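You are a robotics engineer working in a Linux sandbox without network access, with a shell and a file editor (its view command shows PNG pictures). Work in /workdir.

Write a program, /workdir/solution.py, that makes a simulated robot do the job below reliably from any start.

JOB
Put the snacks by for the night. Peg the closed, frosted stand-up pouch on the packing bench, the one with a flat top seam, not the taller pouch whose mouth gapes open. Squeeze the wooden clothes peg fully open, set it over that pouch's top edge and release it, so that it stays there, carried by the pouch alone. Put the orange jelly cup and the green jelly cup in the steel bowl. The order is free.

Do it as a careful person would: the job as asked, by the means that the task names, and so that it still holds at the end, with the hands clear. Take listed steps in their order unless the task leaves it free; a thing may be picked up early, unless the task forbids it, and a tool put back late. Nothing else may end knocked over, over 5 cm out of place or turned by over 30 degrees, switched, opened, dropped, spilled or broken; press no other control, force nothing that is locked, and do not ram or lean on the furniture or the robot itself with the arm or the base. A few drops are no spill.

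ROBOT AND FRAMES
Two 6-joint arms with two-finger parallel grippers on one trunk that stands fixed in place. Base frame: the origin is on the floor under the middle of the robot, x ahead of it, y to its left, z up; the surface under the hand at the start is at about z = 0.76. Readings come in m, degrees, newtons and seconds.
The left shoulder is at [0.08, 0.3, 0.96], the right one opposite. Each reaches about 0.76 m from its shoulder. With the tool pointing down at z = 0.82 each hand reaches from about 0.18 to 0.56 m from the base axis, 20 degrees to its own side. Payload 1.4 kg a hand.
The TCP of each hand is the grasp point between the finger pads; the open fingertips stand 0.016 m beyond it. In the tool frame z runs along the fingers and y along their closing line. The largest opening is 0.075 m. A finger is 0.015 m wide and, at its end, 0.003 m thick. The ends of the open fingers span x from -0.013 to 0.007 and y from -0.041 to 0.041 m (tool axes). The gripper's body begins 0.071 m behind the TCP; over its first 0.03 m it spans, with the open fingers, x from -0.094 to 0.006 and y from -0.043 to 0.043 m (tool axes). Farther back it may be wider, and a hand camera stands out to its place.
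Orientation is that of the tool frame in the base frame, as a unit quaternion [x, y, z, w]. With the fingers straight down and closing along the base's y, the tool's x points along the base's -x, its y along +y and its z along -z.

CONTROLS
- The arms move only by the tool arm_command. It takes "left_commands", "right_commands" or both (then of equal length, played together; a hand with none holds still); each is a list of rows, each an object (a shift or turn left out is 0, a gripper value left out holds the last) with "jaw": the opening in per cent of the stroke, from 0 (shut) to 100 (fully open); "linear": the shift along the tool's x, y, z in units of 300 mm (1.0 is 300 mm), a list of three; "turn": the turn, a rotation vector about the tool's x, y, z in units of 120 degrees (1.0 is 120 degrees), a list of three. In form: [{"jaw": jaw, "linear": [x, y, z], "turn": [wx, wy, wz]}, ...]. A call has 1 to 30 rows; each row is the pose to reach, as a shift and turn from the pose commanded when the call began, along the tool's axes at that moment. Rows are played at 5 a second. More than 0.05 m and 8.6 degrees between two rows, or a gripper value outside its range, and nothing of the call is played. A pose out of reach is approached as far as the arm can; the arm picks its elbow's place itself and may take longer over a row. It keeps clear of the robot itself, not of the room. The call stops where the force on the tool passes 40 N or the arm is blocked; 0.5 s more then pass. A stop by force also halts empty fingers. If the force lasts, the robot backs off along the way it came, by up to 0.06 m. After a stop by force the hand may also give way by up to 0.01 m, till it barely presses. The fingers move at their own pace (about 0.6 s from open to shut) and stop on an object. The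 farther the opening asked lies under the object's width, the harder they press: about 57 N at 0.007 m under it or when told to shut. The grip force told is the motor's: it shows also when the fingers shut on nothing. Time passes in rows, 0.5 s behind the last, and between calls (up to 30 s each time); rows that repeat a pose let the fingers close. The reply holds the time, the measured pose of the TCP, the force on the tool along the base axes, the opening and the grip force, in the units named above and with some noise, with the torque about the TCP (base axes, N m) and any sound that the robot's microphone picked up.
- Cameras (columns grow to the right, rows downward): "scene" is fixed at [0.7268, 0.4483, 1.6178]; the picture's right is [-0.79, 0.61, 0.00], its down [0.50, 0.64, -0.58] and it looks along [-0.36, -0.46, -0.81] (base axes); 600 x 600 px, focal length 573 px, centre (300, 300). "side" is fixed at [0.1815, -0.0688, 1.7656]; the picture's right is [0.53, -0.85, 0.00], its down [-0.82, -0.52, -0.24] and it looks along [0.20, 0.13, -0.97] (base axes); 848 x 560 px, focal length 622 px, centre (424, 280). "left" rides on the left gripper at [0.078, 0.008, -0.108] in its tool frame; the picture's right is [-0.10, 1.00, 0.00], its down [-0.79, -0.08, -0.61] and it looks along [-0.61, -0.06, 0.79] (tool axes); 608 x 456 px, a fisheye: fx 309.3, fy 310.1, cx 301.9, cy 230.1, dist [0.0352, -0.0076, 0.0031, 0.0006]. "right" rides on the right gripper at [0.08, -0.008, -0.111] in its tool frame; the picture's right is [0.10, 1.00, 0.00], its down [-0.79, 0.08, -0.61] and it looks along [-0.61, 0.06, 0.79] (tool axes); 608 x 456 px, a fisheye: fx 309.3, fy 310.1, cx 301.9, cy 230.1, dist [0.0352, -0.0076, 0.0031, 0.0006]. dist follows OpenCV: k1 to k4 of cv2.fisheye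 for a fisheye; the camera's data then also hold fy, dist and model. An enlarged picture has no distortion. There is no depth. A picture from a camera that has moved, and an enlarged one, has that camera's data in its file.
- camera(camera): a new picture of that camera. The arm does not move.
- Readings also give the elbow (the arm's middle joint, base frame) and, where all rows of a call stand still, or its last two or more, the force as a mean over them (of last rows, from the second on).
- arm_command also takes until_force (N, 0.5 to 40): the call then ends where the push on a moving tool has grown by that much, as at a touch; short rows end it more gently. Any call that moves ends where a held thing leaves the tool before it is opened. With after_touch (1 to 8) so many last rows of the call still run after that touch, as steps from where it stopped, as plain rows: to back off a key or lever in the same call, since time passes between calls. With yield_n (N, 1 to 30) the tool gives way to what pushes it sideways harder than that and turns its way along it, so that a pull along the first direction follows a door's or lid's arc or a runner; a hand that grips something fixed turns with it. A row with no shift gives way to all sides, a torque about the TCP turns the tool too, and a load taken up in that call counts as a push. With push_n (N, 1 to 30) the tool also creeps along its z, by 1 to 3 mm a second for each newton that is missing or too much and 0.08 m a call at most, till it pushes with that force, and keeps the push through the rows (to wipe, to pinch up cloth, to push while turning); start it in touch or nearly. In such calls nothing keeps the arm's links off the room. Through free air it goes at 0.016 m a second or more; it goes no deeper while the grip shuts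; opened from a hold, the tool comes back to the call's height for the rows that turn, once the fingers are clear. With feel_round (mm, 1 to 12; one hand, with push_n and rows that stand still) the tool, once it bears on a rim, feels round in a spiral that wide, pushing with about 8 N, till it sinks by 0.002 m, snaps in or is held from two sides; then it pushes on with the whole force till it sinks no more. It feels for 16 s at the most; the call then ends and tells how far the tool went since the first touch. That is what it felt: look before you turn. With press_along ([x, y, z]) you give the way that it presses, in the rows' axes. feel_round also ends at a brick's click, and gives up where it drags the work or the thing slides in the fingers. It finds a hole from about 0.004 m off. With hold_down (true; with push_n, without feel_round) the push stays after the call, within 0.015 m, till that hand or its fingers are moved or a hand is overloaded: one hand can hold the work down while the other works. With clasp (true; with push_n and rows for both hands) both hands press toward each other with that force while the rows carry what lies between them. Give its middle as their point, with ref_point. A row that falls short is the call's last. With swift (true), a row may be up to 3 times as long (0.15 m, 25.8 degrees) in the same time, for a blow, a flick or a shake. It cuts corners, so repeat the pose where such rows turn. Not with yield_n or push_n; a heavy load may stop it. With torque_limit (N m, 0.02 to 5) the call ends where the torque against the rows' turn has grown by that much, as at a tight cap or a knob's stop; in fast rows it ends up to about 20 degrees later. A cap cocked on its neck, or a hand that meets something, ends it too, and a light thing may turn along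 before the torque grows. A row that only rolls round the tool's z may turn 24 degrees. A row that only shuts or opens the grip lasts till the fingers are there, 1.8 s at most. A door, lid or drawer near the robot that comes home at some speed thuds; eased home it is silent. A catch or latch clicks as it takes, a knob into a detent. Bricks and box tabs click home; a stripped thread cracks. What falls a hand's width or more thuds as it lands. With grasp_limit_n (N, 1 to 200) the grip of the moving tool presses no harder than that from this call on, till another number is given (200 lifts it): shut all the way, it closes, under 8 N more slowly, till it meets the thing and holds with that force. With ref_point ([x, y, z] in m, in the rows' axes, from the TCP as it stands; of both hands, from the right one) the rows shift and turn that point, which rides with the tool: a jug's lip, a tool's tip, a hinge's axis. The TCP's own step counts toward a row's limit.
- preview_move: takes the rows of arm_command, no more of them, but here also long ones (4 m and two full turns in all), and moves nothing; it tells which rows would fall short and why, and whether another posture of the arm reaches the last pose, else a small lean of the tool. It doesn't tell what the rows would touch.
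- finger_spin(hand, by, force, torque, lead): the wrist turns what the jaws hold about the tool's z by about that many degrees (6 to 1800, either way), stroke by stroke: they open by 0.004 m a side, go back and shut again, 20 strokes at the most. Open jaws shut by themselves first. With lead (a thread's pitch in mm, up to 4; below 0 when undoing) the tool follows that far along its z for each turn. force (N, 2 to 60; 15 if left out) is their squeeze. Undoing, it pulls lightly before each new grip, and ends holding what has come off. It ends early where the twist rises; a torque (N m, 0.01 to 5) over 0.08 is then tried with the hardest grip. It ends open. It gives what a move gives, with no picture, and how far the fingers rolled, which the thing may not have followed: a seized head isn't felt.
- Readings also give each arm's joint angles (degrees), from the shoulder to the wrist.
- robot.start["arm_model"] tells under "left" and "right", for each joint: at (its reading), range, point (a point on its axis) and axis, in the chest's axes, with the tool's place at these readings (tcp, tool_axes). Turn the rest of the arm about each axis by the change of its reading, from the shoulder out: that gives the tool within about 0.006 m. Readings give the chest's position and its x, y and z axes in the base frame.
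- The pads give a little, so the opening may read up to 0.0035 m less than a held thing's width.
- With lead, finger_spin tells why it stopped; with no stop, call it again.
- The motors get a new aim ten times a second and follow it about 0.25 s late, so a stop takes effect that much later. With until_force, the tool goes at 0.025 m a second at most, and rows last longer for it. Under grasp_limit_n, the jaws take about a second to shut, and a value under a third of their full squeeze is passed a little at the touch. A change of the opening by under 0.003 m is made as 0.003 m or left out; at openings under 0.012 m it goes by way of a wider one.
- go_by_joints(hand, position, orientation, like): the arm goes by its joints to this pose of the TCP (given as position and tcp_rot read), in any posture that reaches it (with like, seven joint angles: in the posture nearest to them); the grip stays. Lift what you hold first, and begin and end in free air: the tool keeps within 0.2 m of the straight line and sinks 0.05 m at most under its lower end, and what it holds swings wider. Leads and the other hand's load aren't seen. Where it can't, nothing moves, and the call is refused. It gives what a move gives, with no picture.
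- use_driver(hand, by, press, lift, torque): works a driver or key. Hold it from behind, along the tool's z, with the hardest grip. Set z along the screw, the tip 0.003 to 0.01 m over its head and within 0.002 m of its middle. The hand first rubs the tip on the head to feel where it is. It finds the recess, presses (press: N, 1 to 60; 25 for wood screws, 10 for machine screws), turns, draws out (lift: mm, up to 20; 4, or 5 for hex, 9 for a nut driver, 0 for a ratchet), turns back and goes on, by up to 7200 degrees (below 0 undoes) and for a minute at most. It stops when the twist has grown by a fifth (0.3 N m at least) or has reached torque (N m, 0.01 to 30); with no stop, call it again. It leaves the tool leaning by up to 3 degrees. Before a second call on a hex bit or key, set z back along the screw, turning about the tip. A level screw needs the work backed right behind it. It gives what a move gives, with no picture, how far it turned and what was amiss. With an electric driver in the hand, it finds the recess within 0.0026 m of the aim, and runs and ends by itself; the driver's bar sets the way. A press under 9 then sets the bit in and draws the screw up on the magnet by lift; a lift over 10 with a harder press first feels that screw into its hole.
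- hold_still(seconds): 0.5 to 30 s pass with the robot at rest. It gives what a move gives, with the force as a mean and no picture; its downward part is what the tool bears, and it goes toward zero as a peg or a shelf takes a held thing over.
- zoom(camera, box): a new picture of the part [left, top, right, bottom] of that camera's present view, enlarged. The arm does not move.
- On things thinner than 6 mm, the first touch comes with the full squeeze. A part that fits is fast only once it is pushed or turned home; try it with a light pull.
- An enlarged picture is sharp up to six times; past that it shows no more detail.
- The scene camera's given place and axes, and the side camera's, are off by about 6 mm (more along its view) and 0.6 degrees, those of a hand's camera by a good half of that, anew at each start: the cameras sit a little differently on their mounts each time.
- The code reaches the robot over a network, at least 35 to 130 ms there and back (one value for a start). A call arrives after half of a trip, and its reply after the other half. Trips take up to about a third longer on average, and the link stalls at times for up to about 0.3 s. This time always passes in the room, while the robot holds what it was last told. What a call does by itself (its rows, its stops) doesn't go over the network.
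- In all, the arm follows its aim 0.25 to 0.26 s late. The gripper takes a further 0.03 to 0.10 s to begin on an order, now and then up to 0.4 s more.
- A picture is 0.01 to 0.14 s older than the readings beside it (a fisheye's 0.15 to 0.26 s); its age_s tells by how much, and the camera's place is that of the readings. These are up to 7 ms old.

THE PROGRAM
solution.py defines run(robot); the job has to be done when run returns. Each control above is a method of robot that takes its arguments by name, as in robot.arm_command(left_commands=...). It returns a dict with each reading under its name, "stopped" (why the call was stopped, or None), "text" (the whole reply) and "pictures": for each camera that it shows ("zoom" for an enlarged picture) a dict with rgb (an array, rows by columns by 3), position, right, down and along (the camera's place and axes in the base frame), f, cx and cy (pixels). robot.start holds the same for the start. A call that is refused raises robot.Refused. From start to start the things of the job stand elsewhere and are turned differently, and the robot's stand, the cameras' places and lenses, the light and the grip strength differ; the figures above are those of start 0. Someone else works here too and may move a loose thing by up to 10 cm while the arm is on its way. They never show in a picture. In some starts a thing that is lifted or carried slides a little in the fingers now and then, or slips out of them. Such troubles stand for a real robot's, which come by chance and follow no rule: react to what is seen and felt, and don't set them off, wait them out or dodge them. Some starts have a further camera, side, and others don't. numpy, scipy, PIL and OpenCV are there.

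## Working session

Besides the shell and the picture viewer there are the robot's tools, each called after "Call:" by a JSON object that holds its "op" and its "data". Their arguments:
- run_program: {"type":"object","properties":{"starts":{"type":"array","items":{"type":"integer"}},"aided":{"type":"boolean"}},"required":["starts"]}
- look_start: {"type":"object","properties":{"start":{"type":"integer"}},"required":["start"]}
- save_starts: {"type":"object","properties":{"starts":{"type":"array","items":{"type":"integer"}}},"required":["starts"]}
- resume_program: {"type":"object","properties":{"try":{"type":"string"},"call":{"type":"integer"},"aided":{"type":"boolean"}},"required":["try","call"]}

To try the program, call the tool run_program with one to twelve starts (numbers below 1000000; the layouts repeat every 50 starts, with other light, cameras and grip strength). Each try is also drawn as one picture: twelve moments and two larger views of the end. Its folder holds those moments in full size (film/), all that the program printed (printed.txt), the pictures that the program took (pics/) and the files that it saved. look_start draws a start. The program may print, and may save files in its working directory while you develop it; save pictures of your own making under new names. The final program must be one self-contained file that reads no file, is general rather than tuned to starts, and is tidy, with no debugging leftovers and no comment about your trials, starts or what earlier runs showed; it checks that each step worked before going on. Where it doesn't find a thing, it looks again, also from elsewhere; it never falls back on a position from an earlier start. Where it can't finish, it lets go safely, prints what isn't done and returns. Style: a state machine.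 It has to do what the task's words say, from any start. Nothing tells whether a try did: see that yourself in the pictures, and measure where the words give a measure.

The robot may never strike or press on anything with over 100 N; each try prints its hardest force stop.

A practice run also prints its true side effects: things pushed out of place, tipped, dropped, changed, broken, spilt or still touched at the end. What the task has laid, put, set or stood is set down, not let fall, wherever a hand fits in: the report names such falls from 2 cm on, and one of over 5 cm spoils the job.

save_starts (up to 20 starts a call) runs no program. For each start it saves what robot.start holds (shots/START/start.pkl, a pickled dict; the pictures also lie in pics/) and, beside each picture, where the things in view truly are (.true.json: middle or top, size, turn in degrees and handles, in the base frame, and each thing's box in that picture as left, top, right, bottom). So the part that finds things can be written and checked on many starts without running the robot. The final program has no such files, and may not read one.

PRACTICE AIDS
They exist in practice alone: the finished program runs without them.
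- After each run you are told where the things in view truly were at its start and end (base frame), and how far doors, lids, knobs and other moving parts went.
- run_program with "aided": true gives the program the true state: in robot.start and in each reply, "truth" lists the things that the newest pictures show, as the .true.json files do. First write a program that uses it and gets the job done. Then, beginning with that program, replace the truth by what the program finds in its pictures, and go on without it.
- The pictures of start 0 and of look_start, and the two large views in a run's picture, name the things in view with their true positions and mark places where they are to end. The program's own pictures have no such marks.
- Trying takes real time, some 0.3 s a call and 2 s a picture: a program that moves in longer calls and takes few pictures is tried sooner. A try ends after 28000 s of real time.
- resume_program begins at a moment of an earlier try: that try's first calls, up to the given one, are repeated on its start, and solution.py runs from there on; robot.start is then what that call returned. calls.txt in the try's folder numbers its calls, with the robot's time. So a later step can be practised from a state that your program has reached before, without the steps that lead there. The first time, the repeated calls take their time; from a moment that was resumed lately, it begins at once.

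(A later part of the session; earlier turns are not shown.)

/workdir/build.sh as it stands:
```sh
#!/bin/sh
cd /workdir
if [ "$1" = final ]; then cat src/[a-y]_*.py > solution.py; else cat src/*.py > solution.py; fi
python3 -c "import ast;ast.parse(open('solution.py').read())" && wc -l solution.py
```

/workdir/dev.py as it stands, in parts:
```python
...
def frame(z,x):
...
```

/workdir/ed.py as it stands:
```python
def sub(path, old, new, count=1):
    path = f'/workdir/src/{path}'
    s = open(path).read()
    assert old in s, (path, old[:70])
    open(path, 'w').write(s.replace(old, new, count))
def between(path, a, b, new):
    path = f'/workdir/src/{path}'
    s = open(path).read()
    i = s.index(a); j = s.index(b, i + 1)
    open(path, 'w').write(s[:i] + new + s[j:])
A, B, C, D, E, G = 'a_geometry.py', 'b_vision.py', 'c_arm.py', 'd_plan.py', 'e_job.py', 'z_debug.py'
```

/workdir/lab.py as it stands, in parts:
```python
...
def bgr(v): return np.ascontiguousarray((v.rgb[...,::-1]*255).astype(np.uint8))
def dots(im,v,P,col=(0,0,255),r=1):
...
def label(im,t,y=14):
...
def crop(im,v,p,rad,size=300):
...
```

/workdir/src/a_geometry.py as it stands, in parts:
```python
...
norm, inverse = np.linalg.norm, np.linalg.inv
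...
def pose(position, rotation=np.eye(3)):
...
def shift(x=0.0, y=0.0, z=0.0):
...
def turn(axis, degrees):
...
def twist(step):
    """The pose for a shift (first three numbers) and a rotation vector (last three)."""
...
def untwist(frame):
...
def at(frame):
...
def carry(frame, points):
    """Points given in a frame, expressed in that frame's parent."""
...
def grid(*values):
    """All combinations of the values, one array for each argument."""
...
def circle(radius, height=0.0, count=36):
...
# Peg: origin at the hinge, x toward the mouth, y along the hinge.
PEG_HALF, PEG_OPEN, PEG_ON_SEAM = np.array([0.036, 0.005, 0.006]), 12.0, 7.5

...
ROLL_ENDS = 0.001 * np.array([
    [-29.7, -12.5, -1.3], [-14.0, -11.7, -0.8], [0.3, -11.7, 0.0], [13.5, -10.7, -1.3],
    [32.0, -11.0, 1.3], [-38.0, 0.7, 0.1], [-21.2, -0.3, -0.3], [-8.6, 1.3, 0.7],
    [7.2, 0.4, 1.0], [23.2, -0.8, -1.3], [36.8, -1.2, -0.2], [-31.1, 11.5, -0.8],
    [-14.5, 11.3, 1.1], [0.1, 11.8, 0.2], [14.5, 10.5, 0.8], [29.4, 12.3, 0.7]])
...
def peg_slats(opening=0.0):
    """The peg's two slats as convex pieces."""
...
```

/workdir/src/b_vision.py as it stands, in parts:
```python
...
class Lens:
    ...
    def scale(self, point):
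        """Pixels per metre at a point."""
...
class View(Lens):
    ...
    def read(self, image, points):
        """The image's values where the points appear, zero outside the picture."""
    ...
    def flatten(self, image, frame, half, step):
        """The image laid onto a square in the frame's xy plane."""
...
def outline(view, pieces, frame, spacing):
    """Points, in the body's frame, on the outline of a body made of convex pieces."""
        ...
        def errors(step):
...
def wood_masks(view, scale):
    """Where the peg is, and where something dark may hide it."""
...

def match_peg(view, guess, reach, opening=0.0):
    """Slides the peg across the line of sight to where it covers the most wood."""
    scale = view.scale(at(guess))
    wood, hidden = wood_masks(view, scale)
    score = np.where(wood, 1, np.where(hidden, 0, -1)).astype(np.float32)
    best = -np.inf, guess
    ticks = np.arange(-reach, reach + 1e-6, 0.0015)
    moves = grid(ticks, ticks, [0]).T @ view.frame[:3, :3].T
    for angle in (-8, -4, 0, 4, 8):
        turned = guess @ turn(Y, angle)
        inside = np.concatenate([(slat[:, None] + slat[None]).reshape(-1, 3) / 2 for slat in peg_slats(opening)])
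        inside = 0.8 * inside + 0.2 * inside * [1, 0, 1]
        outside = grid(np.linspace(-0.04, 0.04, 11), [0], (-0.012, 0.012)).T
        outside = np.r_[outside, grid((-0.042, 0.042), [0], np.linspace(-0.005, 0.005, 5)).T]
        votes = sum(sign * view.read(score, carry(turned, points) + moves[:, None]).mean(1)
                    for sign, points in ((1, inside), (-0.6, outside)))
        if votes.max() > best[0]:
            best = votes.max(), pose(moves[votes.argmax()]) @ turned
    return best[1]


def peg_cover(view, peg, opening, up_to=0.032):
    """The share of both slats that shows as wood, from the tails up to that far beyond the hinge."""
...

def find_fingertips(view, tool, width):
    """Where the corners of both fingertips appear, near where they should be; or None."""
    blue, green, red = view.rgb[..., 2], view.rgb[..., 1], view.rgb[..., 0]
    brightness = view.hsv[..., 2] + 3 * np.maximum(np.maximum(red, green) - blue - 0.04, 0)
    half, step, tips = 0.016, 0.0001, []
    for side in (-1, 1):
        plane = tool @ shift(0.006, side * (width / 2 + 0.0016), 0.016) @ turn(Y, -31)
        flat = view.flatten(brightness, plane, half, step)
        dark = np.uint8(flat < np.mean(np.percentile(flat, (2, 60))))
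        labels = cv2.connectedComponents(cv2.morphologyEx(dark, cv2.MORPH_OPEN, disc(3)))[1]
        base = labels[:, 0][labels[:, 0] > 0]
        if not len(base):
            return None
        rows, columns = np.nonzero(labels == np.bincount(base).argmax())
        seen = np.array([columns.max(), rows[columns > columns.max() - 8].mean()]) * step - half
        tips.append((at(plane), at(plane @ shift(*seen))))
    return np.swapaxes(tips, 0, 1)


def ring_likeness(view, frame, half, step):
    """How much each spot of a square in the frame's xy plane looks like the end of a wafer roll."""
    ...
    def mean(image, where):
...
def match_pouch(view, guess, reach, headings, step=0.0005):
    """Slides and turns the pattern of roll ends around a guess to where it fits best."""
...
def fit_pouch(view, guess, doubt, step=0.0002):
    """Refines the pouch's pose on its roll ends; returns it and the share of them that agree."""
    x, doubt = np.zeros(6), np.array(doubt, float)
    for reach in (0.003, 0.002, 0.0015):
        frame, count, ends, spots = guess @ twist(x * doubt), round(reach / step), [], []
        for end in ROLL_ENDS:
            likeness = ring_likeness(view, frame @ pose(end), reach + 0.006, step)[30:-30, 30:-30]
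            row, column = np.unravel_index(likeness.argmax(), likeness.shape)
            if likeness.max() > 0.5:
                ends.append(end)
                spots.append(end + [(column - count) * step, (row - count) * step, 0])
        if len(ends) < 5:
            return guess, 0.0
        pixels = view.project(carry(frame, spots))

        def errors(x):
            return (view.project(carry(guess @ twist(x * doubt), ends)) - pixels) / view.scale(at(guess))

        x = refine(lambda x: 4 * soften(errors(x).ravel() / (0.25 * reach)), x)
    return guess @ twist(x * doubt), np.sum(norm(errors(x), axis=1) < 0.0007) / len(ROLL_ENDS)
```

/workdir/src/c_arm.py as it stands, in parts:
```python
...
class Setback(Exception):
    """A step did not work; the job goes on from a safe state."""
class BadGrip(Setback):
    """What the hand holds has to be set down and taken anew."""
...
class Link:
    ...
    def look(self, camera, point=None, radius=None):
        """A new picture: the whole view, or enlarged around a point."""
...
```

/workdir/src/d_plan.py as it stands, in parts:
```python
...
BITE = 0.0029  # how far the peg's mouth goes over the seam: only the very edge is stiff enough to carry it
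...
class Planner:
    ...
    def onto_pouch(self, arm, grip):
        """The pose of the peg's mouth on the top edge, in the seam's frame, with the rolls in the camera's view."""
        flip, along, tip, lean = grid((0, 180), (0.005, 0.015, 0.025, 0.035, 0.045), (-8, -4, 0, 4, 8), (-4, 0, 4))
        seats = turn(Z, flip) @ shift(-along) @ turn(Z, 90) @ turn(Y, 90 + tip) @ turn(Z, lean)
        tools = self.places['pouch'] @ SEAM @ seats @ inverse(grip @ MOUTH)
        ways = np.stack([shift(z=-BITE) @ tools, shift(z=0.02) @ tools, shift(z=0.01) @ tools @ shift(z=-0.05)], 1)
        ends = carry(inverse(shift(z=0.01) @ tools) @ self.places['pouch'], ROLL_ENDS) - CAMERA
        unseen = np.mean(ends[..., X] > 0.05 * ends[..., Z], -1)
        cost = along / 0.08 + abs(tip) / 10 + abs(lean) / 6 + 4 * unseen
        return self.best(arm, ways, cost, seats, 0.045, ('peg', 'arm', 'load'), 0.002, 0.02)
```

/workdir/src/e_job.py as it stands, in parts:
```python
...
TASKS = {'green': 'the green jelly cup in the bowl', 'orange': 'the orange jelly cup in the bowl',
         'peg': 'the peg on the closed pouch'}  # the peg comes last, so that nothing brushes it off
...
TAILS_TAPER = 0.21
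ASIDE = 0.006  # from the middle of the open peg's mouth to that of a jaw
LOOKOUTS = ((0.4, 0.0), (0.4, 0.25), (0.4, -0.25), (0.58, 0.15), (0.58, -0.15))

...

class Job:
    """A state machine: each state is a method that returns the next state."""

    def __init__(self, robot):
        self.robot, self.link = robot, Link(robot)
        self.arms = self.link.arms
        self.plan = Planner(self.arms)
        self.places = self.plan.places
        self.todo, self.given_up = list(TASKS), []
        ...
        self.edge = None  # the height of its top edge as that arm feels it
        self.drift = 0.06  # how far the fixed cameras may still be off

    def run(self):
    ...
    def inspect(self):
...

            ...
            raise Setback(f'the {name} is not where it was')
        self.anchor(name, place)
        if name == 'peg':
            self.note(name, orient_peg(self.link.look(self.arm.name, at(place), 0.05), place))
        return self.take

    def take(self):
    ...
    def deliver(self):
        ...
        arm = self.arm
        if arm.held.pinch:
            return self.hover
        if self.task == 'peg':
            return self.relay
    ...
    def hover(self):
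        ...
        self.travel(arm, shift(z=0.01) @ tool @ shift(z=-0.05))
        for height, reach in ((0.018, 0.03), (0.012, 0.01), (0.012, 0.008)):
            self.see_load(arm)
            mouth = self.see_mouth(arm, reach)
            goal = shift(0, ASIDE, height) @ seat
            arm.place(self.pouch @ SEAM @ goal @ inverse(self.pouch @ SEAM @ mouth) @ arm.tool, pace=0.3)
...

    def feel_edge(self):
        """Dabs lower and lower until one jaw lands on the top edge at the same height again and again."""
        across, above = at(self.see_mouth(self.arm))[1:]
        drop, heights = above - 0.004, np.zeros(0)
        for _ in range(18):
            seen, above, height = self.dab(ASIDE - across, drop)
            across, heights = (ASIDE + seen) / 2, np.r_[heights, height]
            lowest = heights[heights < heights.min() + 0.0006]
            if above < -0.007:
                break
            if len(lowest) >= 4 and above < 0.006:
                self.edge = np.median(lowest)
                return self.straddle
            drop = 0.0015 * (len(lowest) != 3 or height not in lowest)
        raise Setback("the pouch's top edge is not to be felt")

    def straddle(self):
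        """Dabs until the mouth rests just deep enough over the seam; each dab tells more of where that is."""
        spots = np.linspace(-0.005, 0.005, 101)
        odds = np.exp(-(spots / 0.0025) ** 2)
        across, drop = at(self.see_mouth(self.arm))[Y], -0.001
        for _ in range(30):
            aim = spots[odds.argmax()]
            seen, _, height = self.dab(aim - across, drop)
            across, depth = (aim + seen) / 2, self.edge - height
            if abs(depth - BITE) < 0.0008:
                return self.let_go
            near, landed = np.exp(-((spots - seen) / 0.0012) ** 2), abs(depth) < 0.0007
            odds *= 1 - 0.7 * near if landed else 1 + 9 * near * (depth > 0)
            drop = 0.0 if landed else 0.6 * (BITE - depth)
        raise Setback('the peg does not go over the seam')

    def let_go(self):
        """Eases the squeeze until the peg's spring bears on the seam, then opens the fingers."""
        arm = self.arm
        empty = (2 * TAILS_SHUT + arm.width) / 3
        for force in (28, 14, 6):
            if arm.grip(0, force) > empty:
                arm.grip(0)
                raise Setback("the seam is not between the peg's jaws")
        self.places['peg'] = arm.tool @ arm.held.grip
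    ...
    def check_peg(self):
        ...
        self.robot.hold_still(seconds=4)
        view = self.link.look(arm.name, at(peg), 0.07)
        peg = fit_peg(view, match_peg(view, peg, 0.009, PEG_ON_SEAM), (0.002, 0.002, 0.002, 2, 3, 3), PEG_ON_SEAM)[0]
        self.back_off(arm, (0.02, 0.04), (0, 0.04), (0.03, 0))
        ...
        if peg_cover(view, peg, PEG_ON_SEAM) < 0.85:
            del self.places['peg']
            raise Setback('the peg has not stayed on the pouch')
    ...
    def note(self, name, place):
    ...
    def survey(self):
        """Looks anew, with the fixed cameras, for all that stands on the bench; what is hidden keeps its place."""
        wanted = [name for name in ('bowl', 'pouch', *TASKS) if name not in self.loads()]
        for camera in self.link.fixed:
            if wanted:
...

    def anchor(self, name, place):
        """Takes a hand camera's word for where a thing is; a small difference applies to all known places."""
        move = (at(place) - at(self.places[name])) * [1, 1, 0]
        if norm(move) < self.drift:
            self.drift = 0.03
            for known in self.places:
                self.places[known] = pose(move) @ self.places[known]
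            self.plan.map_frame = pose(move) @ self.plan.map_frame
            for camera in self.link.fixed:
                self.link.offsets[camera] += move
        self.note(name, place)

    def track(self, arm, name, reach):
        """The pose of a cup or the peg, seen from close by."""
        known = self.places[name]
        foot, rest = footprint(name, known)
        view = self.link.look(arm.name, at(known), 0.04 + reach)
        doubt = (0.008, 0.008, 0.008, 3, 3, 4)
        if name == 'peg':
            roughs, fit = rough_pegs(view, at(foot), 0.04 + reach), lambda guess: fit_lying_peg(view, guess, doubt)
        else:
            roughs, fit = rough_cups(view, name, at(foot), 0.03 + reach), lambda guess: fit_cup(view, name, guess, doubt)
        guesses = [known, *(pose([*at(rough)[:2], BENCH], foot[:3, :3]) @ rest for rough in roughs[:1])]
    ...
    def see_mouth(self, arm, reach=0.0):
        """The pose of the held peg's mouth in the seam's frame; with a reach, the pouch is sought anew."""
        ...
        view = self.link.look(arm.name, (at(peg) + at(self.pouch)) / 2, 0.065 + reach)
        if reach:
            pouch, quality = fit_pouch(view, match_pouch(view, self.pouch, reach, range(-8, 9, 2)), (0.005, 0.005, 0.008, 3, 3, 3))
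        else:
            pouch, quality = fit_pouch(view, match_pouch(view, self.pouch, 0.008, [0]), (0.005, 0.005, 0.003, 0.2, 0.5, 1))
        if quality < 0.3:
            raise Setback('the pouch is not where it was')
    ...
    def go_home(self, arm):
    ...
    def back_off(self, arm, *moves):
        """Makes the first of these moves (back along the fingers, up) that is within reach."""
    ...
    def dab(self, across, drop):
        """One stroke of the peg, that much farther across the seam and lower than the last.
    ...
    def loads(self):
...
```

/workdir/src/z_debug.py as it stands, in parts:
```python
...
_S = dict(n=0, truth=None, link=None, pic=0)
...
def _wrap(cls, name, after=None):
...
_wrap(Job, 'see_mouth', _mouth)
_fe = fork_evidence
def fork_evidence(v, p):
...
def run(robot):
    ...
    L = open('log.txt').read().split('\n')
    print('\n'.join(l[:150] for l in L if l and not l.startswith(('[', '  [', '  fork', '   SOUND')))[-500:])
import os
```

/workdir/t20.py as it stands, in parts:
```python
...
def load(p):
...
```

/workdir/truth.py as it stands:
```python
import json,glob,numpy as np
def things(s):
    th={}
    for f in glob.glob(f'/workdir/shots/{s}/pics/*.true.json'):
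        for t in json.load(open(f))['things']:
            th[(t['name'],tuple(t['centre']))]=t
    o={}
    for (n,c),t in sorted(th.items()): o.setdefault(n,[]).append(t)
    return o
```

View /workdir/v/m.png

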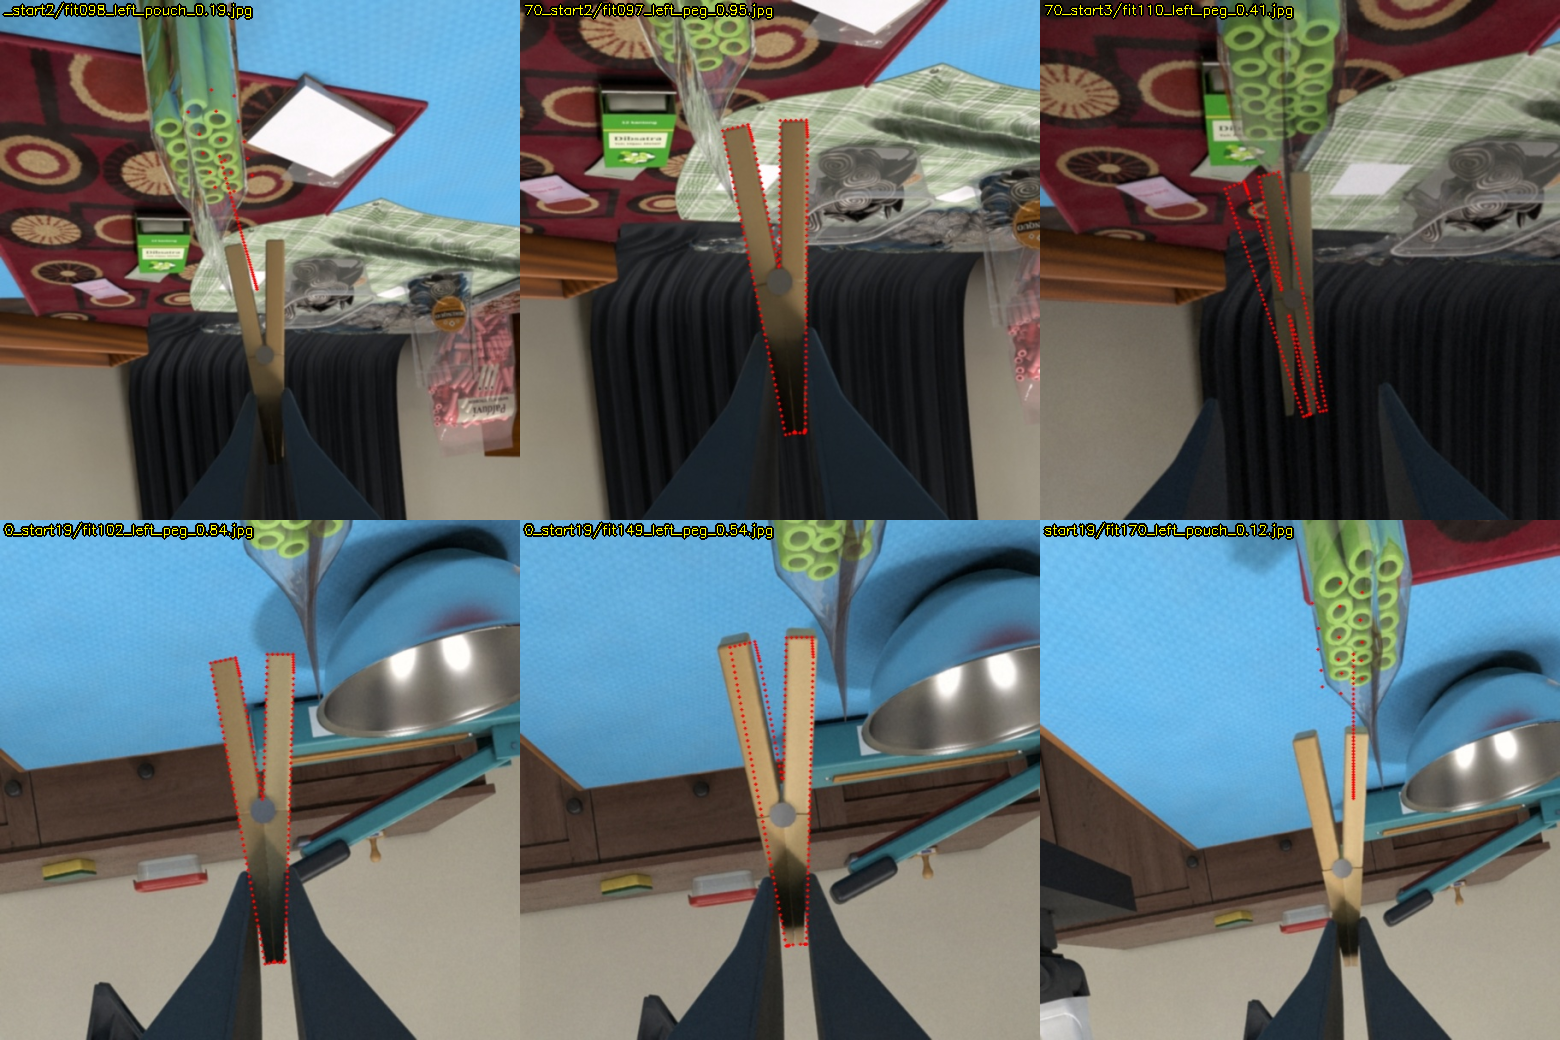

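```bash
cd /workdir && cat t20.py; cat t31.py | head -30; cat mouth.py; ls runs | tail -30 | tr '\n' ' '; du -sh runs; df -h . | tail -1
```

```text
from lab import *
import pickle,sys
def load(p):
    d=pickle.load(open(p,'rb'));v=View(d['data'],d['gain']);v.frame=d['frame'];return d,v
if __name__=='__main__':
  ims=[]
  for p in sys.argv[1:]:
    d,v=load(p);g=d['a'][0]
    w,h=wood_masks(v,v.scale(at(g)))
    im=(v.rgb[...,::-1]*255).astype(np.uint8).copy()
    c=cv2.findContours(np.uint8(w),cv2.RETR_LIST,cv2.CHAIN_APPROX_NONE)[0];cv2.drawContours(im,c,-1,(0,255,0),1)
    for u in v.project(carry(g,outline(v,peg_slats(),g,.002))):cv2.circle(im,np.int32(u),1,(0,0,255),-1)
    ims.append(cv2.resize(im,(600,600)))
    for s in (-.12,-.06,0,.06,.12):
        o,q=fit_peg(v,pose(s*(at(g)-at(v.frame)))@g,*d['a'][1:]);print(s,round(q,2),at(o)*1000)
  cv2.imwrite('v/m.png',np.hstack(ims))
from t20 import *
ims=[]
for p in sys.argv[1:]:
    d,v=load(p);g=d['out'][0]
    w,h=wood_masks(v,v.scale(at(g)))
    im=(v.rgb[...,::-1]*255).astype(np.uint8).copy()
    c=cv2.findContours(np.uint8(w),cv2.RETR_LIST,cv2.CHAIN_APPROX_NONE)[0];cv2.drawContours(im,c,-1,(255,255,0),1)
    for u in v.project(carry(g,outline(v,peg_slats(PEG_OPEN),g,.002))):cv2.circle(im,np.int32(u),1,(0,0,255),-1)
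    # common crop in tool-fixed geometry
    c=v.project(at(d['tool']@shift(0.018,0,0.036)));s=v.scale(at(g))
    M=np.array([[1,0,-c[0]],[0,1,-c[1]]],float)*(9000/s);M[:,2]+=[150,330]
    ims.append(cv2.warpAffine(im,M,(300,720),flags=cv2.INTER_CUBIC))
cv2.imwrite('v/m.png',np.hstack(ims))
import sys,re
# compact view of the seating: per dab (seen y, seen z | true y, true z | height by readings)
for run in sys.argv[1:]:
  L=open(f'runs/{run}/log.txt').read().split('\n');o=run;cur=''
  num=lambda s:[float(x) for x in s.split()]
  for l in L:
    m=re.search(r'\[(\d+)\] see_mouth \[(.*?)\] tip (\S+) lean (\S+) skew (\S+) w=(\S+)(?: \| pivot est \[(.*?)\] true \[(.*?)\] jaw (\S+) ptilt (\S+))?',l)
    if m:
        e=num(m[2]);cur=f'{e[1]:.1f},{e[2]:.1f}'
        if m[7]: t=num(m[8]);p=num(m[7]);cur+=f'|{t[1]-p[1]+e[1]:.1f},{t[2]:.0f}'+(f' pt{m[10]}' if m[10]!='0' else '')
        elif 'SOFT' in l:cur+=' SOFT'
        last=m
    elif ' dab ' in l:
        h=num(re.search(r'-> \[(.*?)\]',l)[1])[2];E=float(l.split()[-1]);o+=f' ({cur}|{h-E if st else h-900:.1f})'
    elif re.search(r'FEEL|STRADDLE|LET_GO',l):
        st='STRADDLE' in l;o+='\n'+re.sub(r' t=\S+| \[\'.*','',l)+f' x{num(last[2])[0]:.0f} tip{last[3]} lean{last[4]} skew{last[5]} w{last[6]}'
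    elif re.search(r'grip \w+ \(0, (28|14|6)\)',l):o+=' '+l.split('->')[1]
    elif re.match('[a-z_]+:',l):o+='\n'+l
  print(o)
053_start14 053_start2 053_start5 054_start0 055_start0 056_start3 057_start0 058_start0 059_start0 059_start16 059_start4 061_start4 062_start4 063_start4 064_start0 065_start4 066_start0 067_start0 067_start13 067_start4 068_start13 068_start4 069_start1 069_start13 069_start19 069_start7 070_start1 070_start19 070_start2 070_start3 6.8G	runs
/dev/vda        252G  8.5G   73G  11% /
```

```bash
cd /workdir && cat lab.py | head -20; cat > t40.py <<'EOF'
from t20 import *
import glob,time
for p in sys.argv[1:]:
    d,v=load(p);T=d['truth'][0]
    g=shift(*T['centre'])@shift(z=0.0245)@turn(Z,T['yaw'])
    print(p,'cam in pouch',np.round(carry(inverse(g),[at(v.frame)])[0]*1000))
    ims=[]
    for dz in (-0.02,-0.01,0,0.01,0.02):
        gg=pose(dz*(at(v.frame)-at(g))/(at(v.frame)-at(g))[2])@g
        t=time.time();m=match_pouch(v,gg,0.03,range(-8,9,2));t1=time.time()
        o,q=fit_pouch(v,m,(0.005,0.005,0.008,3,3,3))
        print(dz,round(q,2),np.round(untwist(inverse(g)@o)*[1000,1000,1000,1,1,1],1),round(t1-t,2),round(time.time()-t1,2))
        L=ring_likeness(v,gg,0.07,0.0005);F=v.flatten(v.rgb[...,1]-0.6*v.rgb[...,2],gg,0.07,0.0005)
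        im=np.vstack([cv2.cvtColor(np.uint8(np.clip(x,0,1)*255),cv2.COLOR_GRAY2BGR) for x in (F*2,L)])
        for u in carry(inverse(gg)@m,ROLL_ENDS): cv2.circle(im,np.int32(u[:2]/0.0005+140+[0,281]),2,(0,0,255),-1)
        ims.append(im)
    cv2.imwrite('v/m.png',np.hstack(ims))
EOF
python3 t40.py runs/070_start19/fit170.pkl runs/070_start2/fit098.pkl
```

```text
import pickle,time,sys,json,glob,os
for f in sorted(glob.glob('/workdir/src/[a-y]_*.py')): exec(compile(open(f).read(),f,'exec'))
from truth import things
from show import load
from mont import mont
np.set_printoptions(precision=1,suppress=True,linewidth=200)
def start(s): return pickle.load(open(f'/workdir/shots/{s}/start.pkl','rb'))
def bgr(v): return np.ascontiguousarray((v.rgb[...,::-1]*255).astype(np.uint8))
def dots(im,v,P,col=(0,0,255),r=1):
    for u in v.project(P): cv2.circle(im,np.int32(np.round(u*8)),r*8,col,-1,cv2.LINE_AA,3)
    return im
def label(im,t,y=14):
    for col,th in(((0,0,0),3),((0,255,255),1)):cv2.putText(im,t,(4,y),0,0.5,col,th)
    return im
def crop(im,v,p,rad,size=300):
    u=v.project(p);r=rad*v.scale(p);return cv2.warpAffine(im,np.array([[size/2/r,0,size/2-u[0]*size/2/r],[0,size/2/r,size/2-u[1]*size/2/r]]),(size,size),flags=cv2.INTER_AREA)
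runs/070_start19/fit170.pkl cam in pouch [225.  36. 171.]
-0.02 0.19 [-42.   -2.4 -10.2  -5.1  -0.3   2.5] 0.06 0.36
-0.01 0.62 [ 4.  -9.   7.3 -3.5 -0.4  0.9] 0.04 0.32
0 0.62 [ 4.7 -8.9  7.9 -3.6 -0.5  0.9] 0.05 0.46
0.01 0.69 [ 4.2 -9.   7.5 -3.5 -0.4  0.9] 0.06 0.43
0.02 0.25 [58.3  9.  33.3 -7.7 -4.5 -4.4] 0.04 0.42
runs/070_start2/fit098.pkl cam in pouch [245. -19. 149.]
-0.02 0.19 [-22.5   5.6  -6.1  -6.3  -4.7  -0.6] 0.06 0.48
-0.01 0.88 [0.2 4.1 5.5 0.8 1.1 0.1] 0.05 0.43
0 0.88 [-0.8  4.2  5.   0.7  1.3  0.1] 0.05 0.3
0.01 0.94 [0.3 4.1 5.6 0.7 1.1 0. ] 0.04 0.3
0.02 0.19 [30.2 -8.3  9.2  3.8  3.7 -1.8] 0.04 0.34
```

View /workdir/v/m.png

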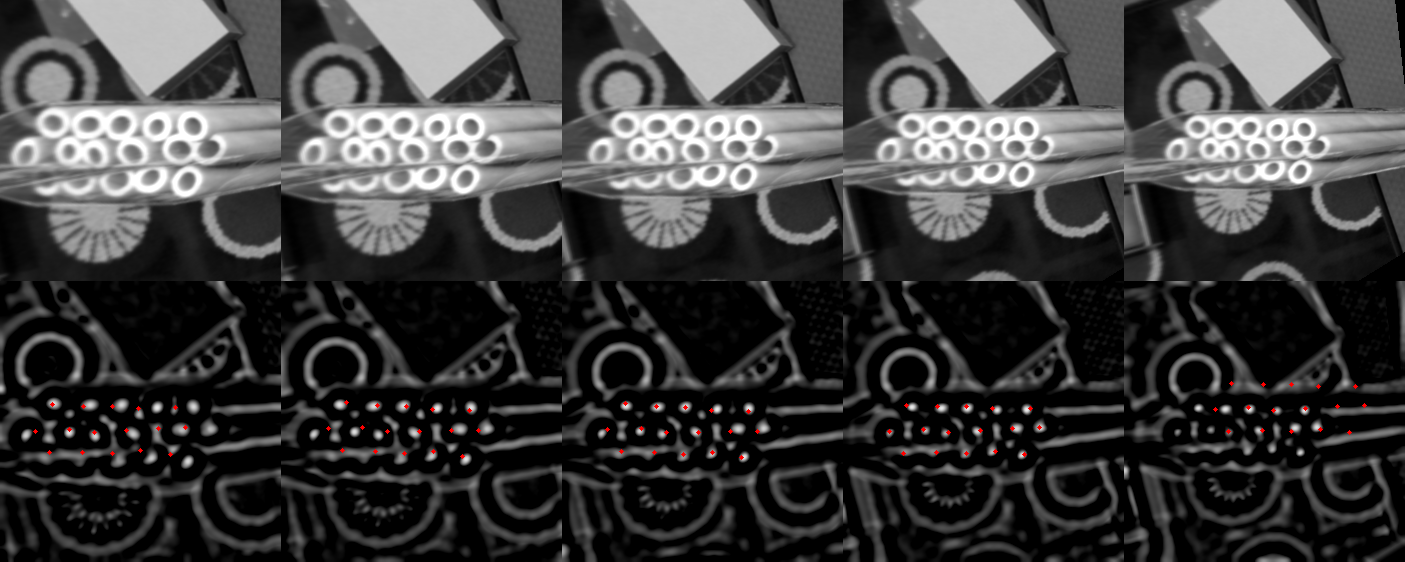

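```bash
cd /workdir && grep -E "pouch q" runs/070_start2/log.txt | head -16 | cut -c1-150;  grep -E "pouch q" runs/070_start19/log.txt | tail -32 | cut -c1-110
```

```text
  [6] #4 side pouch q=1.00 at [470.9 141.  868.2] err [-1.1 -6.   3.7] yaw -0.5 ttilt 0
  [12] #9 side pouch q=1.00 at [470.8 140.9 868.7] err [-1.2 -6.1  4.2] yaw -0.5 ttilt 0
  [42] #24 side pouch q=1.00 at [477.  149.2 868.3] err [5.  2.2 3.8] yaw -0.5 ttilt 0
  [46] #28 side pouch q=1.00 at [477.  149.2 868.4] err [5.  2.2 3.9] yaw -0.5 ttilt 0
  [51] #32 side pouch q=1.00 at [477.  149.3 867.9] err [5.  2.3 3.4] yaw -0.5 ttilt 0
  [76] #45 side pouch q=1.00 at [473.2 145.7 868.2] err [ 1.2 -1.3  3.7] yaw -0.5 ttilt 0
  [81] #49 side pouch q=1.00 at [473.1 145.5 869.5] err [ 1.1 -1.5  5. ] yaw -0.5 ttilt 0
  [110] #61 side pouch q=1.00 at [477.1 149.3 868.4] err [5.1 2.3 3.9] yaw -0.4 ttilt 0
  [113] #64 side pouch q=1.00 at [477.1 149.4 868.5] err [5.1 2.4 4. ] yaw -0.5 ttilt 0
  [117] #67 side pouch q=1.00 at [477.1 149.4 868.1] err [5.1 2.4 3.6] yaw -0.5 ttilt 0
  [146] #80 side pouch q=1.00 at [471.8 158.2 868. ] err [-0.2 11.2  3.5] yaw -0.5 ttilt 0
  [150] #83 side pouch q=1.00 at [471.8 158.3 867.9] err [-0.2 11.3  3.4] yaw -0.5 ttilt 0
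  [173] #98 left pouch q=0.19 at [475.6 155.2 860.2] err [ 3.6  8.2 -4.3] yaw 4.0 ttilt 0 intool [ 63.8 -19.1 181.1] up [-6.3  6.8 56.5]
  [176] #100 side pouch q=1.00 at [455.8 170.5 866.7] err [-16.2  23.5   2.2] yaw -0.5 ttilt 0
  [179] #102 left pouch q=0.12 at [451.4 146.1 874.8] err [-20.6  -0.9  10.3] yaw -0.1 ttilt 0 intool [ 68.1 -21.9 151. ] up [ 0.7  6.  57. ]
  [182] #104 side pouch q=1.00 at [455.6 170.1 868.4] err [-16.4  23.1   3.9] yaw -0.5 ttilt 0
  [271] #159 left pouch q=0.81 at [562.3 140.  875.5] err [ 8.3  5.  11. ] yaw 1.3 ttilt 0 intool [ 72.5  -0.4
  [273] #160 left pouch q=0.69 at [561.8 141.5 876.8] err [ 7.8  6.5 12.3] yaw 1.4 ttilt 0 intool [ 69.    1.3
  [275] #161 left pouch q=0.69 at [561.6 141.3 876.7] err [ 7.6  6.3 12.2] yaw 1.4 ttilt 0 intool [ 67.4   1.8
  [277] #162 left pouch q=0.69 at [561.8 140.6 875.6] err [ 7.8  5.6 11.1] yaw 1.5 ttilt 0 intool [ 68.9  -0.2
  [279] #163 left pouch q=0.75 at [561.7 140.8 876.1] err [ 7.7  5.8 11.6] yaw 1.5 ttilt 0 intool [ 66.    0.5
  [281] #164 left pouch q=0.81 at [561.8 139.9 875.2] err [ 7.8  4.9 10.7] yaw 1.3 ttilt 0 intool [ 68.   -0.5
  [283] #165 left pouch q=0.75 at [561.8 139.9 875.2] err [ 7.8  4.9 10.7] yaw 1.4 ttilt 0 intool [ 67.5  -0.1
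  [285] #166 left pouch q=0.75 at [561.2 141.1 875.9] err [ 7.2  6.1 11.4] yaw 1.4 ttilt 0 intool [ 64.1   1.3
  [289] #168 side pouch q=1.00 at [531.5 125.  873.7] err [-22.5 -10.    9.2] yaw 0.5 ttilt 0
  [292] #170 left pouch q=0.12 at [553.6 120.6 864.2] err [ -0.4 -14.4  -0.3] yaw -0.8 ttilt 0 intool [ 71.6  
  [295] #172 side pouch q=1.00 at [531.5 124.9 874.2] err [-22.5 -10.1   9.7] yaw 0.5 ttilt 0
  [298] #174 left pouch q=0.06 at [553.3 128.4 871.1] err [-0.7 -6.6  6.6] yaw -0.0 ttilt 0 intool [ 79.8  14.
  [312] #176 side pouch q=0.94 at [531.5 124.9 874. ] err [-22.5 -10.1   9.5] yaw 0.5 ttilt 0
  [318] #180 side pouch q=1.00 at [531.5 124.9 874. ] err [-22.5 -10.1   9.5] yaw 0.5 ttilt 0
  [350] #197 side pouch q=0.94 at [526.8  97.1 874. ] err [-27.2 -37.9   9.5] yaw 0.5 ttilt 0
  [354] #200 side pouch q=0.81 at [526.8  97.  874.6] err [-27.2 -38.   10.1] yaw 0.7 ttilt 0
  [385] #216 side pouch q=1.00 at [512.3  87.7 873.8] err [-41.7 -47.3   9.3] yaw 0.5 ttilt 0
  [389] #219 side pouch q=1.00 at [512.3  87.7 873.6] err [-41.7 -47.3   9.1] yaw 0.4 ttilt 0
  [419] #235 side pouch q=1.00 at [504.6  85.6 873.8] err [-49.4 -49.4   9.3] yaw 0.5 ttilt 0
  [423] #238 side pouch q=1.00 at [504.6  85.6 873.9] err [-49.4 -49.4   9.4] yaw 0.4 ttilt 0
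  [448] #255 right pouch q=0.00 at [524.3 107.1 864.5] err [-29.7 -27.9   0. ] yaw -7.6 ttilt 0 intool [ 64.7 
  [452] #257 side pouch q=1.00 at [495.1  77.9 874. ] err [-58.9 -57.1   9.5] yaw 0.5 ttilt 0
  [456] #259 right pouch q=0.00 at [521.9 104.6 864.5] err [-32.1 -30.4   0. ] yaw -7.5 ttilt 0 intool [ 66.7 
  [460] #261 side pouch q=1.00 at [495.   77.9 874.2] err [-59.  -57.1   9.7] yaw 0.4 ttilt 0
  [464] #263 right pouch q=0.00 at [522.3 108.6 864.5] err [-31.7 -26.4   0. ] yaw -7.6 ttilt 0 intool [ 65.7 
  [468] #265 side pouch q=1.00 at [495.   77.8 874.3] err [-59.  -57.2   9.8] yaw 0.4 ttilt 0
  [472] #267 right pouch q=0.00 at [523.3 106.  864.5] err [-30.7 -29.    0. ] yaw -7.6 ttilt 0 intool [ 69.2 
  [484] #269 side pouch q=1.00 at [495.1  77.9 873.6] err [-58.9 -57.1   9.1] yaw 0.5 ttilt 0
  [488] #272 side pouch q=1.00 at [495.1  77.8 874.1] err [-58.9 -57.2   9.6] yaw 0.5 ttilt 0
  [508] #285 right pouch q=0.00 at [510.1  39.6 864.5] err [-43.9 -95.4   0. ] yaw 8.5 ttilt 0 intool [ 86.7 -
  [512] #287 side pouch q=0.94 at [479.7  56.4 874. ] err [-74.3 -78.6   9.5] yaw 0.5 ttilt 0
  [516] #289 right pouch q=0.00 at [510.1  39.7 864.5] err [-43.9 -95.3   0. ] yaw 6.5 ttilt 0 intool [ 84.7 -
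```

```bash
cd /workdir && cat > t41.py <<'EOF'
from t20 import *
import re
ims=[]
for run in sys.argv[1:]:
    L=open(f'runs/{run}/log.txt').read()
    for m in re.finditer(r'CHECK_PEG.*\n(?:.*\n)*?.*#(\d+) (left|right) peg',L):
        d,v=load(f'runs/{run}/fit{int(m[1]):03d}.pkl');g=d['out'][0]
        w,h=wood_masks(v,v.scale(at(g)))
        im=bgr(v);im=np.uint8(255*(im/255.)**0.6)
        c=cv2.findContours(np.uint8(w),cv2.RETR_LIST,cv2.CHAIN_APPROX_NONE)[0];cv2.drawContours(im,c,-1,(255,255,0),1)
        dots(im,v,carry(g,outline(v,peg_slats(PEG_ON_SEAM),g,.003)))
        P=carry(g,grid(np.linspace(-.03,.03,5),[0],[-.004,.004]).T)
        print(run,m[1],round(d['out'][1],2),peg_cover(v,g,PEG_ON_SEAM).round(2),[np.round(v.read(v.hsv[...,k],P)*(1,100,100)[k]).astype(int) for k in range(3)])
        ims.append(label(crop(im,v,at(g),0.055,390),run))
while len(ims)%4: ims.append(0*ims[0])
cv2.imwrite('v/m.png',np.vstack([np.hstack(ims[i:i+4]) for i in range(0,len(ims),4)]))
EOF
python3 t41.py 068_start4 069_start7 069_start13 070_start1 070_start3
```

```text
069_start7 88 0.67 1.0 [array([36, 41, 40, 43, 41, 43, 41, 43, 40, 46]), array([41, 35, 38, 33, 37, 31, 38, 29, 36, 29]), array([37, 39, 40, 41, 35, 45, 39, 45, 39, 44])]
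069_start13 105 0.42 1.0 [array([36, 35, 38, 38, 36, 39, 38, 43, 37, 41]), array([46, 35, 42, 39, 49, 42, 43, 33, 41, 32]), array([26, 41, 28, 29, 24, 26, 28, 32, 28, 32])]
070_start1 106 0.63 1.0 [array([54, 46, 48, 50, 46, 54, 45, 48, 37, 45]), array([25, 31, 29, 24, 29, 22, 32, 23, 38, 25]), array([26, 30, 29, 30, 30, 34, 33, 36, 42, 40])]
070_start3 110 0.41 0.68 [array([202, 199,  41,  40, 213,  29, 260,  41,  17,  39]), array([16, 19, 34, 34,  6, 19,  5, 36, 36, 38]), array([ 5,  6, 24, 28, 14, 25, 16, 26, 13, 30])]
```

View /workdir/v/m.png

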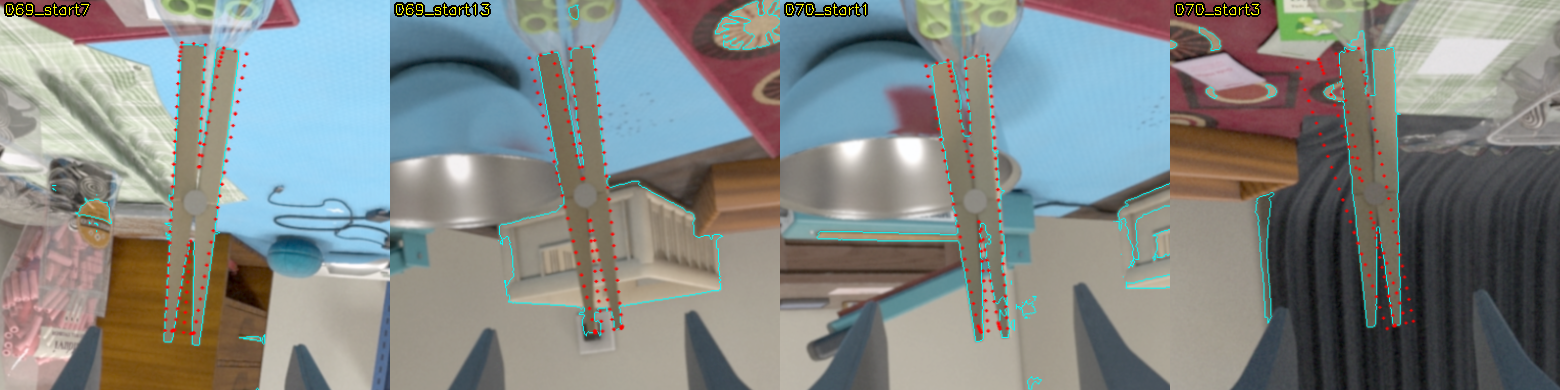

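```bash
cd /workdir && cat > p1.py <<'EOF'
from ed import *
sub(A, "12.0, 7.5", "12.0, 4.5")
between(B, "def match_peg(", "def find_fingertips(", '''def peg_cover(view, guess, reach):
    """The largest share of the clamped peg that shows as wood near a guess, with none beside its jaws."""
    wood = np.float32(wood_masks(view, view.scale(at(guess)))[0])
    ticks = np.arange(-reach, reach, 0.001)
    moves = grid(ticks, ticks, [0]).T @ view.frame[:3, :3].T
    pegs = (pose(moves) @ guess)[:, None] @ turn(Y, np.arange(-12, 13, 3))
    slat = carry(turn(Y, -PEG_ON_SEAM / 2), grid(np.linspace(-0.02, 0.032, 14), [0], [0.004]).T)
    flanks = grid(np.linspace(0.02, 0.036, 5), [0], (-0.012, 0.012)).T
    inside, beside = (view.read(wood, carry(pegs, points)).mean(-1) for points in (np.r_[slat, slat * [1, 1, -1]], flanks))
    return np.max(inside * (beside < 0.6))


''')
sub(B, '''    return guess @ twist(x * doubt), np.sum(norm(errors(x), axis=1) < 0.0007) / len(ROLL_ENDS)
''', '''    return guess @ twist(x * doubt), np.sum(norm(errors(x), axis=1) < 0.0007) / len(ROLL_ENDS)


def seek_pouch(view, guess, reach):
    """Fits the pouch from close by, also nearer or farther than guessed if that agrees better."""
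    sight, best = at(view.frame) - at(guess), (guess, 0.0)
    for rise in (0, 0.01, -0.01, 0.02):
        rough = match_pouch(view, pose(rise * sight / sight[Z]) @ guess, reach, range(-10, 11, 2))
        best = max(best, fit_pouch(view, rough, (0.005, 0.005, 0.008, 3, 3, 3)), key=second)
        if best[1] > 0.65:
            break
    return best
''')
between(E, "        if reach:\n            pouch, quality", "        if quality < 0.3:", '''        pouch, quality = self.pouch, 0.0
        if not reach:
            pouch, quality = fit_pouch(view, match_pouch(view, pouch, 0.008, [0]), (0.005, 0.005, 0.003, 0.2, 0.5, 1))
        if quality < 0.3:
            pouch, quality = seek_pouch(view, self.pouch, reach + 0.01)
''')
sub(E, "((0.018, 0.03), (0.012, 0.01), (0.012, 0.008))", "((0.018, 0.03), (0.012, 0.005), (0.012, 0.005))")
between(E, "    def anchor(", "    def track(", '''    def anchor(self, name, place):
        """Takes a hand camera's word for where a thing is; a small difference applies to all known places."""
        move = (at(place) - at(self.places[name])) * [1, 1, 0]
        if norm(move) < (0.03 if self.sightings else 0.06):
            self.nudge(move)
        self.note(name, place)

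    def nudge(self, move):
        self.nudged = self.nudged + move
        for name in self.places:
            self.places[name] = pose(move) @ self.places[name]

    def trim_cameras(self):
        """Corrects the fixed cameras by the mean of the differences that the hands' cameras have shown."""
        self.sightings += 1
        share = self.nudged / self.sightings
        self.nudged = self.nudged - share
        self.plan.map_frame = pose(share) @ self.plan.map_frame
        for camera in self.link.fixed:
            self.link.offsets[camera] += share

''')
sub(E, "        self.drift = 0.06  # how far the fixed cameras may still be off\n", """        self.nudged = np.zeros(3)  # how far the places are shifted from where the fixed cameras show them
        self.sightings = 0  # how often these were compared with a hand's camera
""")
sub(E, """        self.anchor(name, place)
        if name == 'peg':
            self.note(name, orient""", """        self.anchor(name, place)
        if self.nudged.any():
            self.trim_cameras()
        if name == 'peg':
            self.note(name, orient""")
sub(E, """        wanted = [name for name in ('bowl', 'pouch', *TASKS) if name not in self.loads()]
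""", """        self.nudge(-self.nudged)
        wanted = [name for name in ('bowl', 'pouch', *TASKS) if name not in self.loads()]
""")
sub(E, """        if arm.held.pinch:
            return self.hover""", """        if arm.held.pinch:
            self.nudge(-self.nudged)
            return self.hover""")
between(E, "    def feel_edge(self):", "    def let_go(self):", '''    def feel_edge(self):
        """Dabs lower and lower until the higher jaw lands on the top edge at the same height again and again."""
        mouth = self.see_mouth(self.arm)
        aim, (across, above) = self.aside(mouth), at(mouth)[1:]
        drop, heights = above - 0.004, np.zeros(0)
        for _ in range(20):
            seen, above, height = self.dab(aim - across, drop)
            across, heights = (aim + seen) / 2, np.r_[heights, height]
            lowest = heights[heights < heights.min() + 0.0006]
            if above < -0.009:
                break
            if len(lowest) >= 4 and above < 0.006:
                self.edge = np.median(lowest) + JAW * abs(mouth[Y, X])
                return self.straddle
            drop = 0.0015 * (len(lowest) != 3 or height not in lowest)
        raise BadGrip("the pouch's top edge is not to be felt")

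    def straddle(self):
        """Dabs until the mouth rests just deep enough over the seam; each dab tells more of where that is."""
        spots = np.linspace(-0.005, 0.005, 101)
        odds = np.exp(-(spots / 0.0025) ** 2)
        mouth = self.see_mouth(self.arm)
        across, drop, misses = at(mouth)[Y], -0.001, 0
        for _ in range(30):
            aim = spots[odds.argmax()]
            seen, _, height = self.dab(aim - across, drop)
            across, depth = (aim + seen) / 2, self.edge - height
            if abs(depth - BITE) < 0.0008:
                return self.let_go
            near = np.exp(-((spots - seen) / 0.0012) ** 2)
            if depth > 0.0007 + JAW * abs(mouth[Y, X]):
                odds, drop, misses = odds * (1 + 9 * near), 0.6 * (BITE - depth), 0
            else:
                odds, drop, misses = odds * (1 - 0.7 * near), 0.0007 * (misses < 4), misses + 1
        raise BadGrip('the peg does not go over the seam')

''')
sub(E, """raise Setback("the seam is not between""", """raise BadGrip("the seam is not between""")
sub(E, "ASIDE = 0.006  # from the middle of the open peg's mouth to that of a jaw\n", "JAW, ASIDE = 0.0038, 0.006  # from the middle of the open peg's mouth to a jaw, and to where that lands well\n")
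sub(E, "goal = shift(0, ASIDE, height) @ seat", "goal = shift(0, aside(seat), height) @ seat")
sub(E, "self.aside(mouth)", "aside(mouth)")
sub(E, "class Job:", '''def aside(mouth):
    """Where across the seam the mouth has to be for its higher jaw to land on the top edge."""
    return np.copysign(ASIDE, -mouth[Y, X] + 0.03)


class Job:''')
between(E, "        view = self.link.look(arm.name, at(peg), 0.07)\n", "            del self.places['peg']", '''        cover = peg_cover(self.link.look(arm.name, at(peg), 0.07), peg, 0.012)
        self.back_off(arm, (0.02, 0.04), (0, 0.04), (0.03, 0))
        self.go_home(arm)
        if cover < 0.85:
''')
sub(D, "abs(tip) / 10 + abs(lean) / 6", "abs(tip) / 7 + abs(lean) / 6")
sub(G, "_fe = fork_evidence", """_pc = peg_cover
def peg_cover(v, g, r):
    o = _pc(v, g, r); print(f'  cover {o:.2f}'); cv2.imwrite(f"cover{_S['n']}.jpg", (v.rgb[..., ::-1] * 255).astype(np.uint8))
    pickle.dump(dict(data=v.data, frame=v.frame, gain=_S['link'].gains[_S['cam']], a=(g, r)), open(f"cover{_S['n']}.pkl", 'wb')); return o
_wrap(Job, 'trim_cameras', lambda s, a, o: f'{s.link.offsets[s.link.fixed[0]] * 1000}')
_fe = fork_evidence""")
sub(G, "'  fork', '   SOUND'", "'  fork', '  cover', '   SOUND'")
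EOF
python3 p1.py && ./build.sh && cat > t42.py <<'EOF'
from t20 import *
for p in ['069_start7/fit088','069_start13/fit105','070_start1/fit106','070_start3/fit110']:
    d,v=load(f'runs/{p}.pkl');g=d['a'][0]
    print(p,peg_cover(v,g,.012),[round(peg_cover(v,g@shift(z=s),.012),2) for s in (-.03,.03)])
# which jaw is higher?
for tip in (-8,8):
  for flip in (0,180):
    seat=turn(Z, flip) @ turn(Z, 90) @ turn(Y, 90 + tip)
    P=carry(seat,[(0,0,.004),(0,0,-.004)]);hi=P[P[:,2].argmax()]
    print(tip,flip,'higher jaw y',hi[1],'aside',aside(seat))
EOF
python3 t42.py
```

```text
1677 solution.py
069_start7/fit088 1.0 [np.float32(0.11), np.float32(0.1)]
069_start13/fit105 1.0 [np.float32(0.4), np.float32(0.64)]
070_start1/fit106 1.0 [np.float32(0.18), np.float32(0.29)]
070_start3/fit110 1.0 [np.float32(0.32), np.float32(0.14)]
-8 0 higher jaw y 0.003961072274966282 aside -0.006
-8 180 higher jaw y -0.003961072274966282 aside 0.006
8 0 higher jaw y -0.003961072274966282 aside 0.006
8 180 higher jaw y 0.003961072274966282 aside -0.006
```

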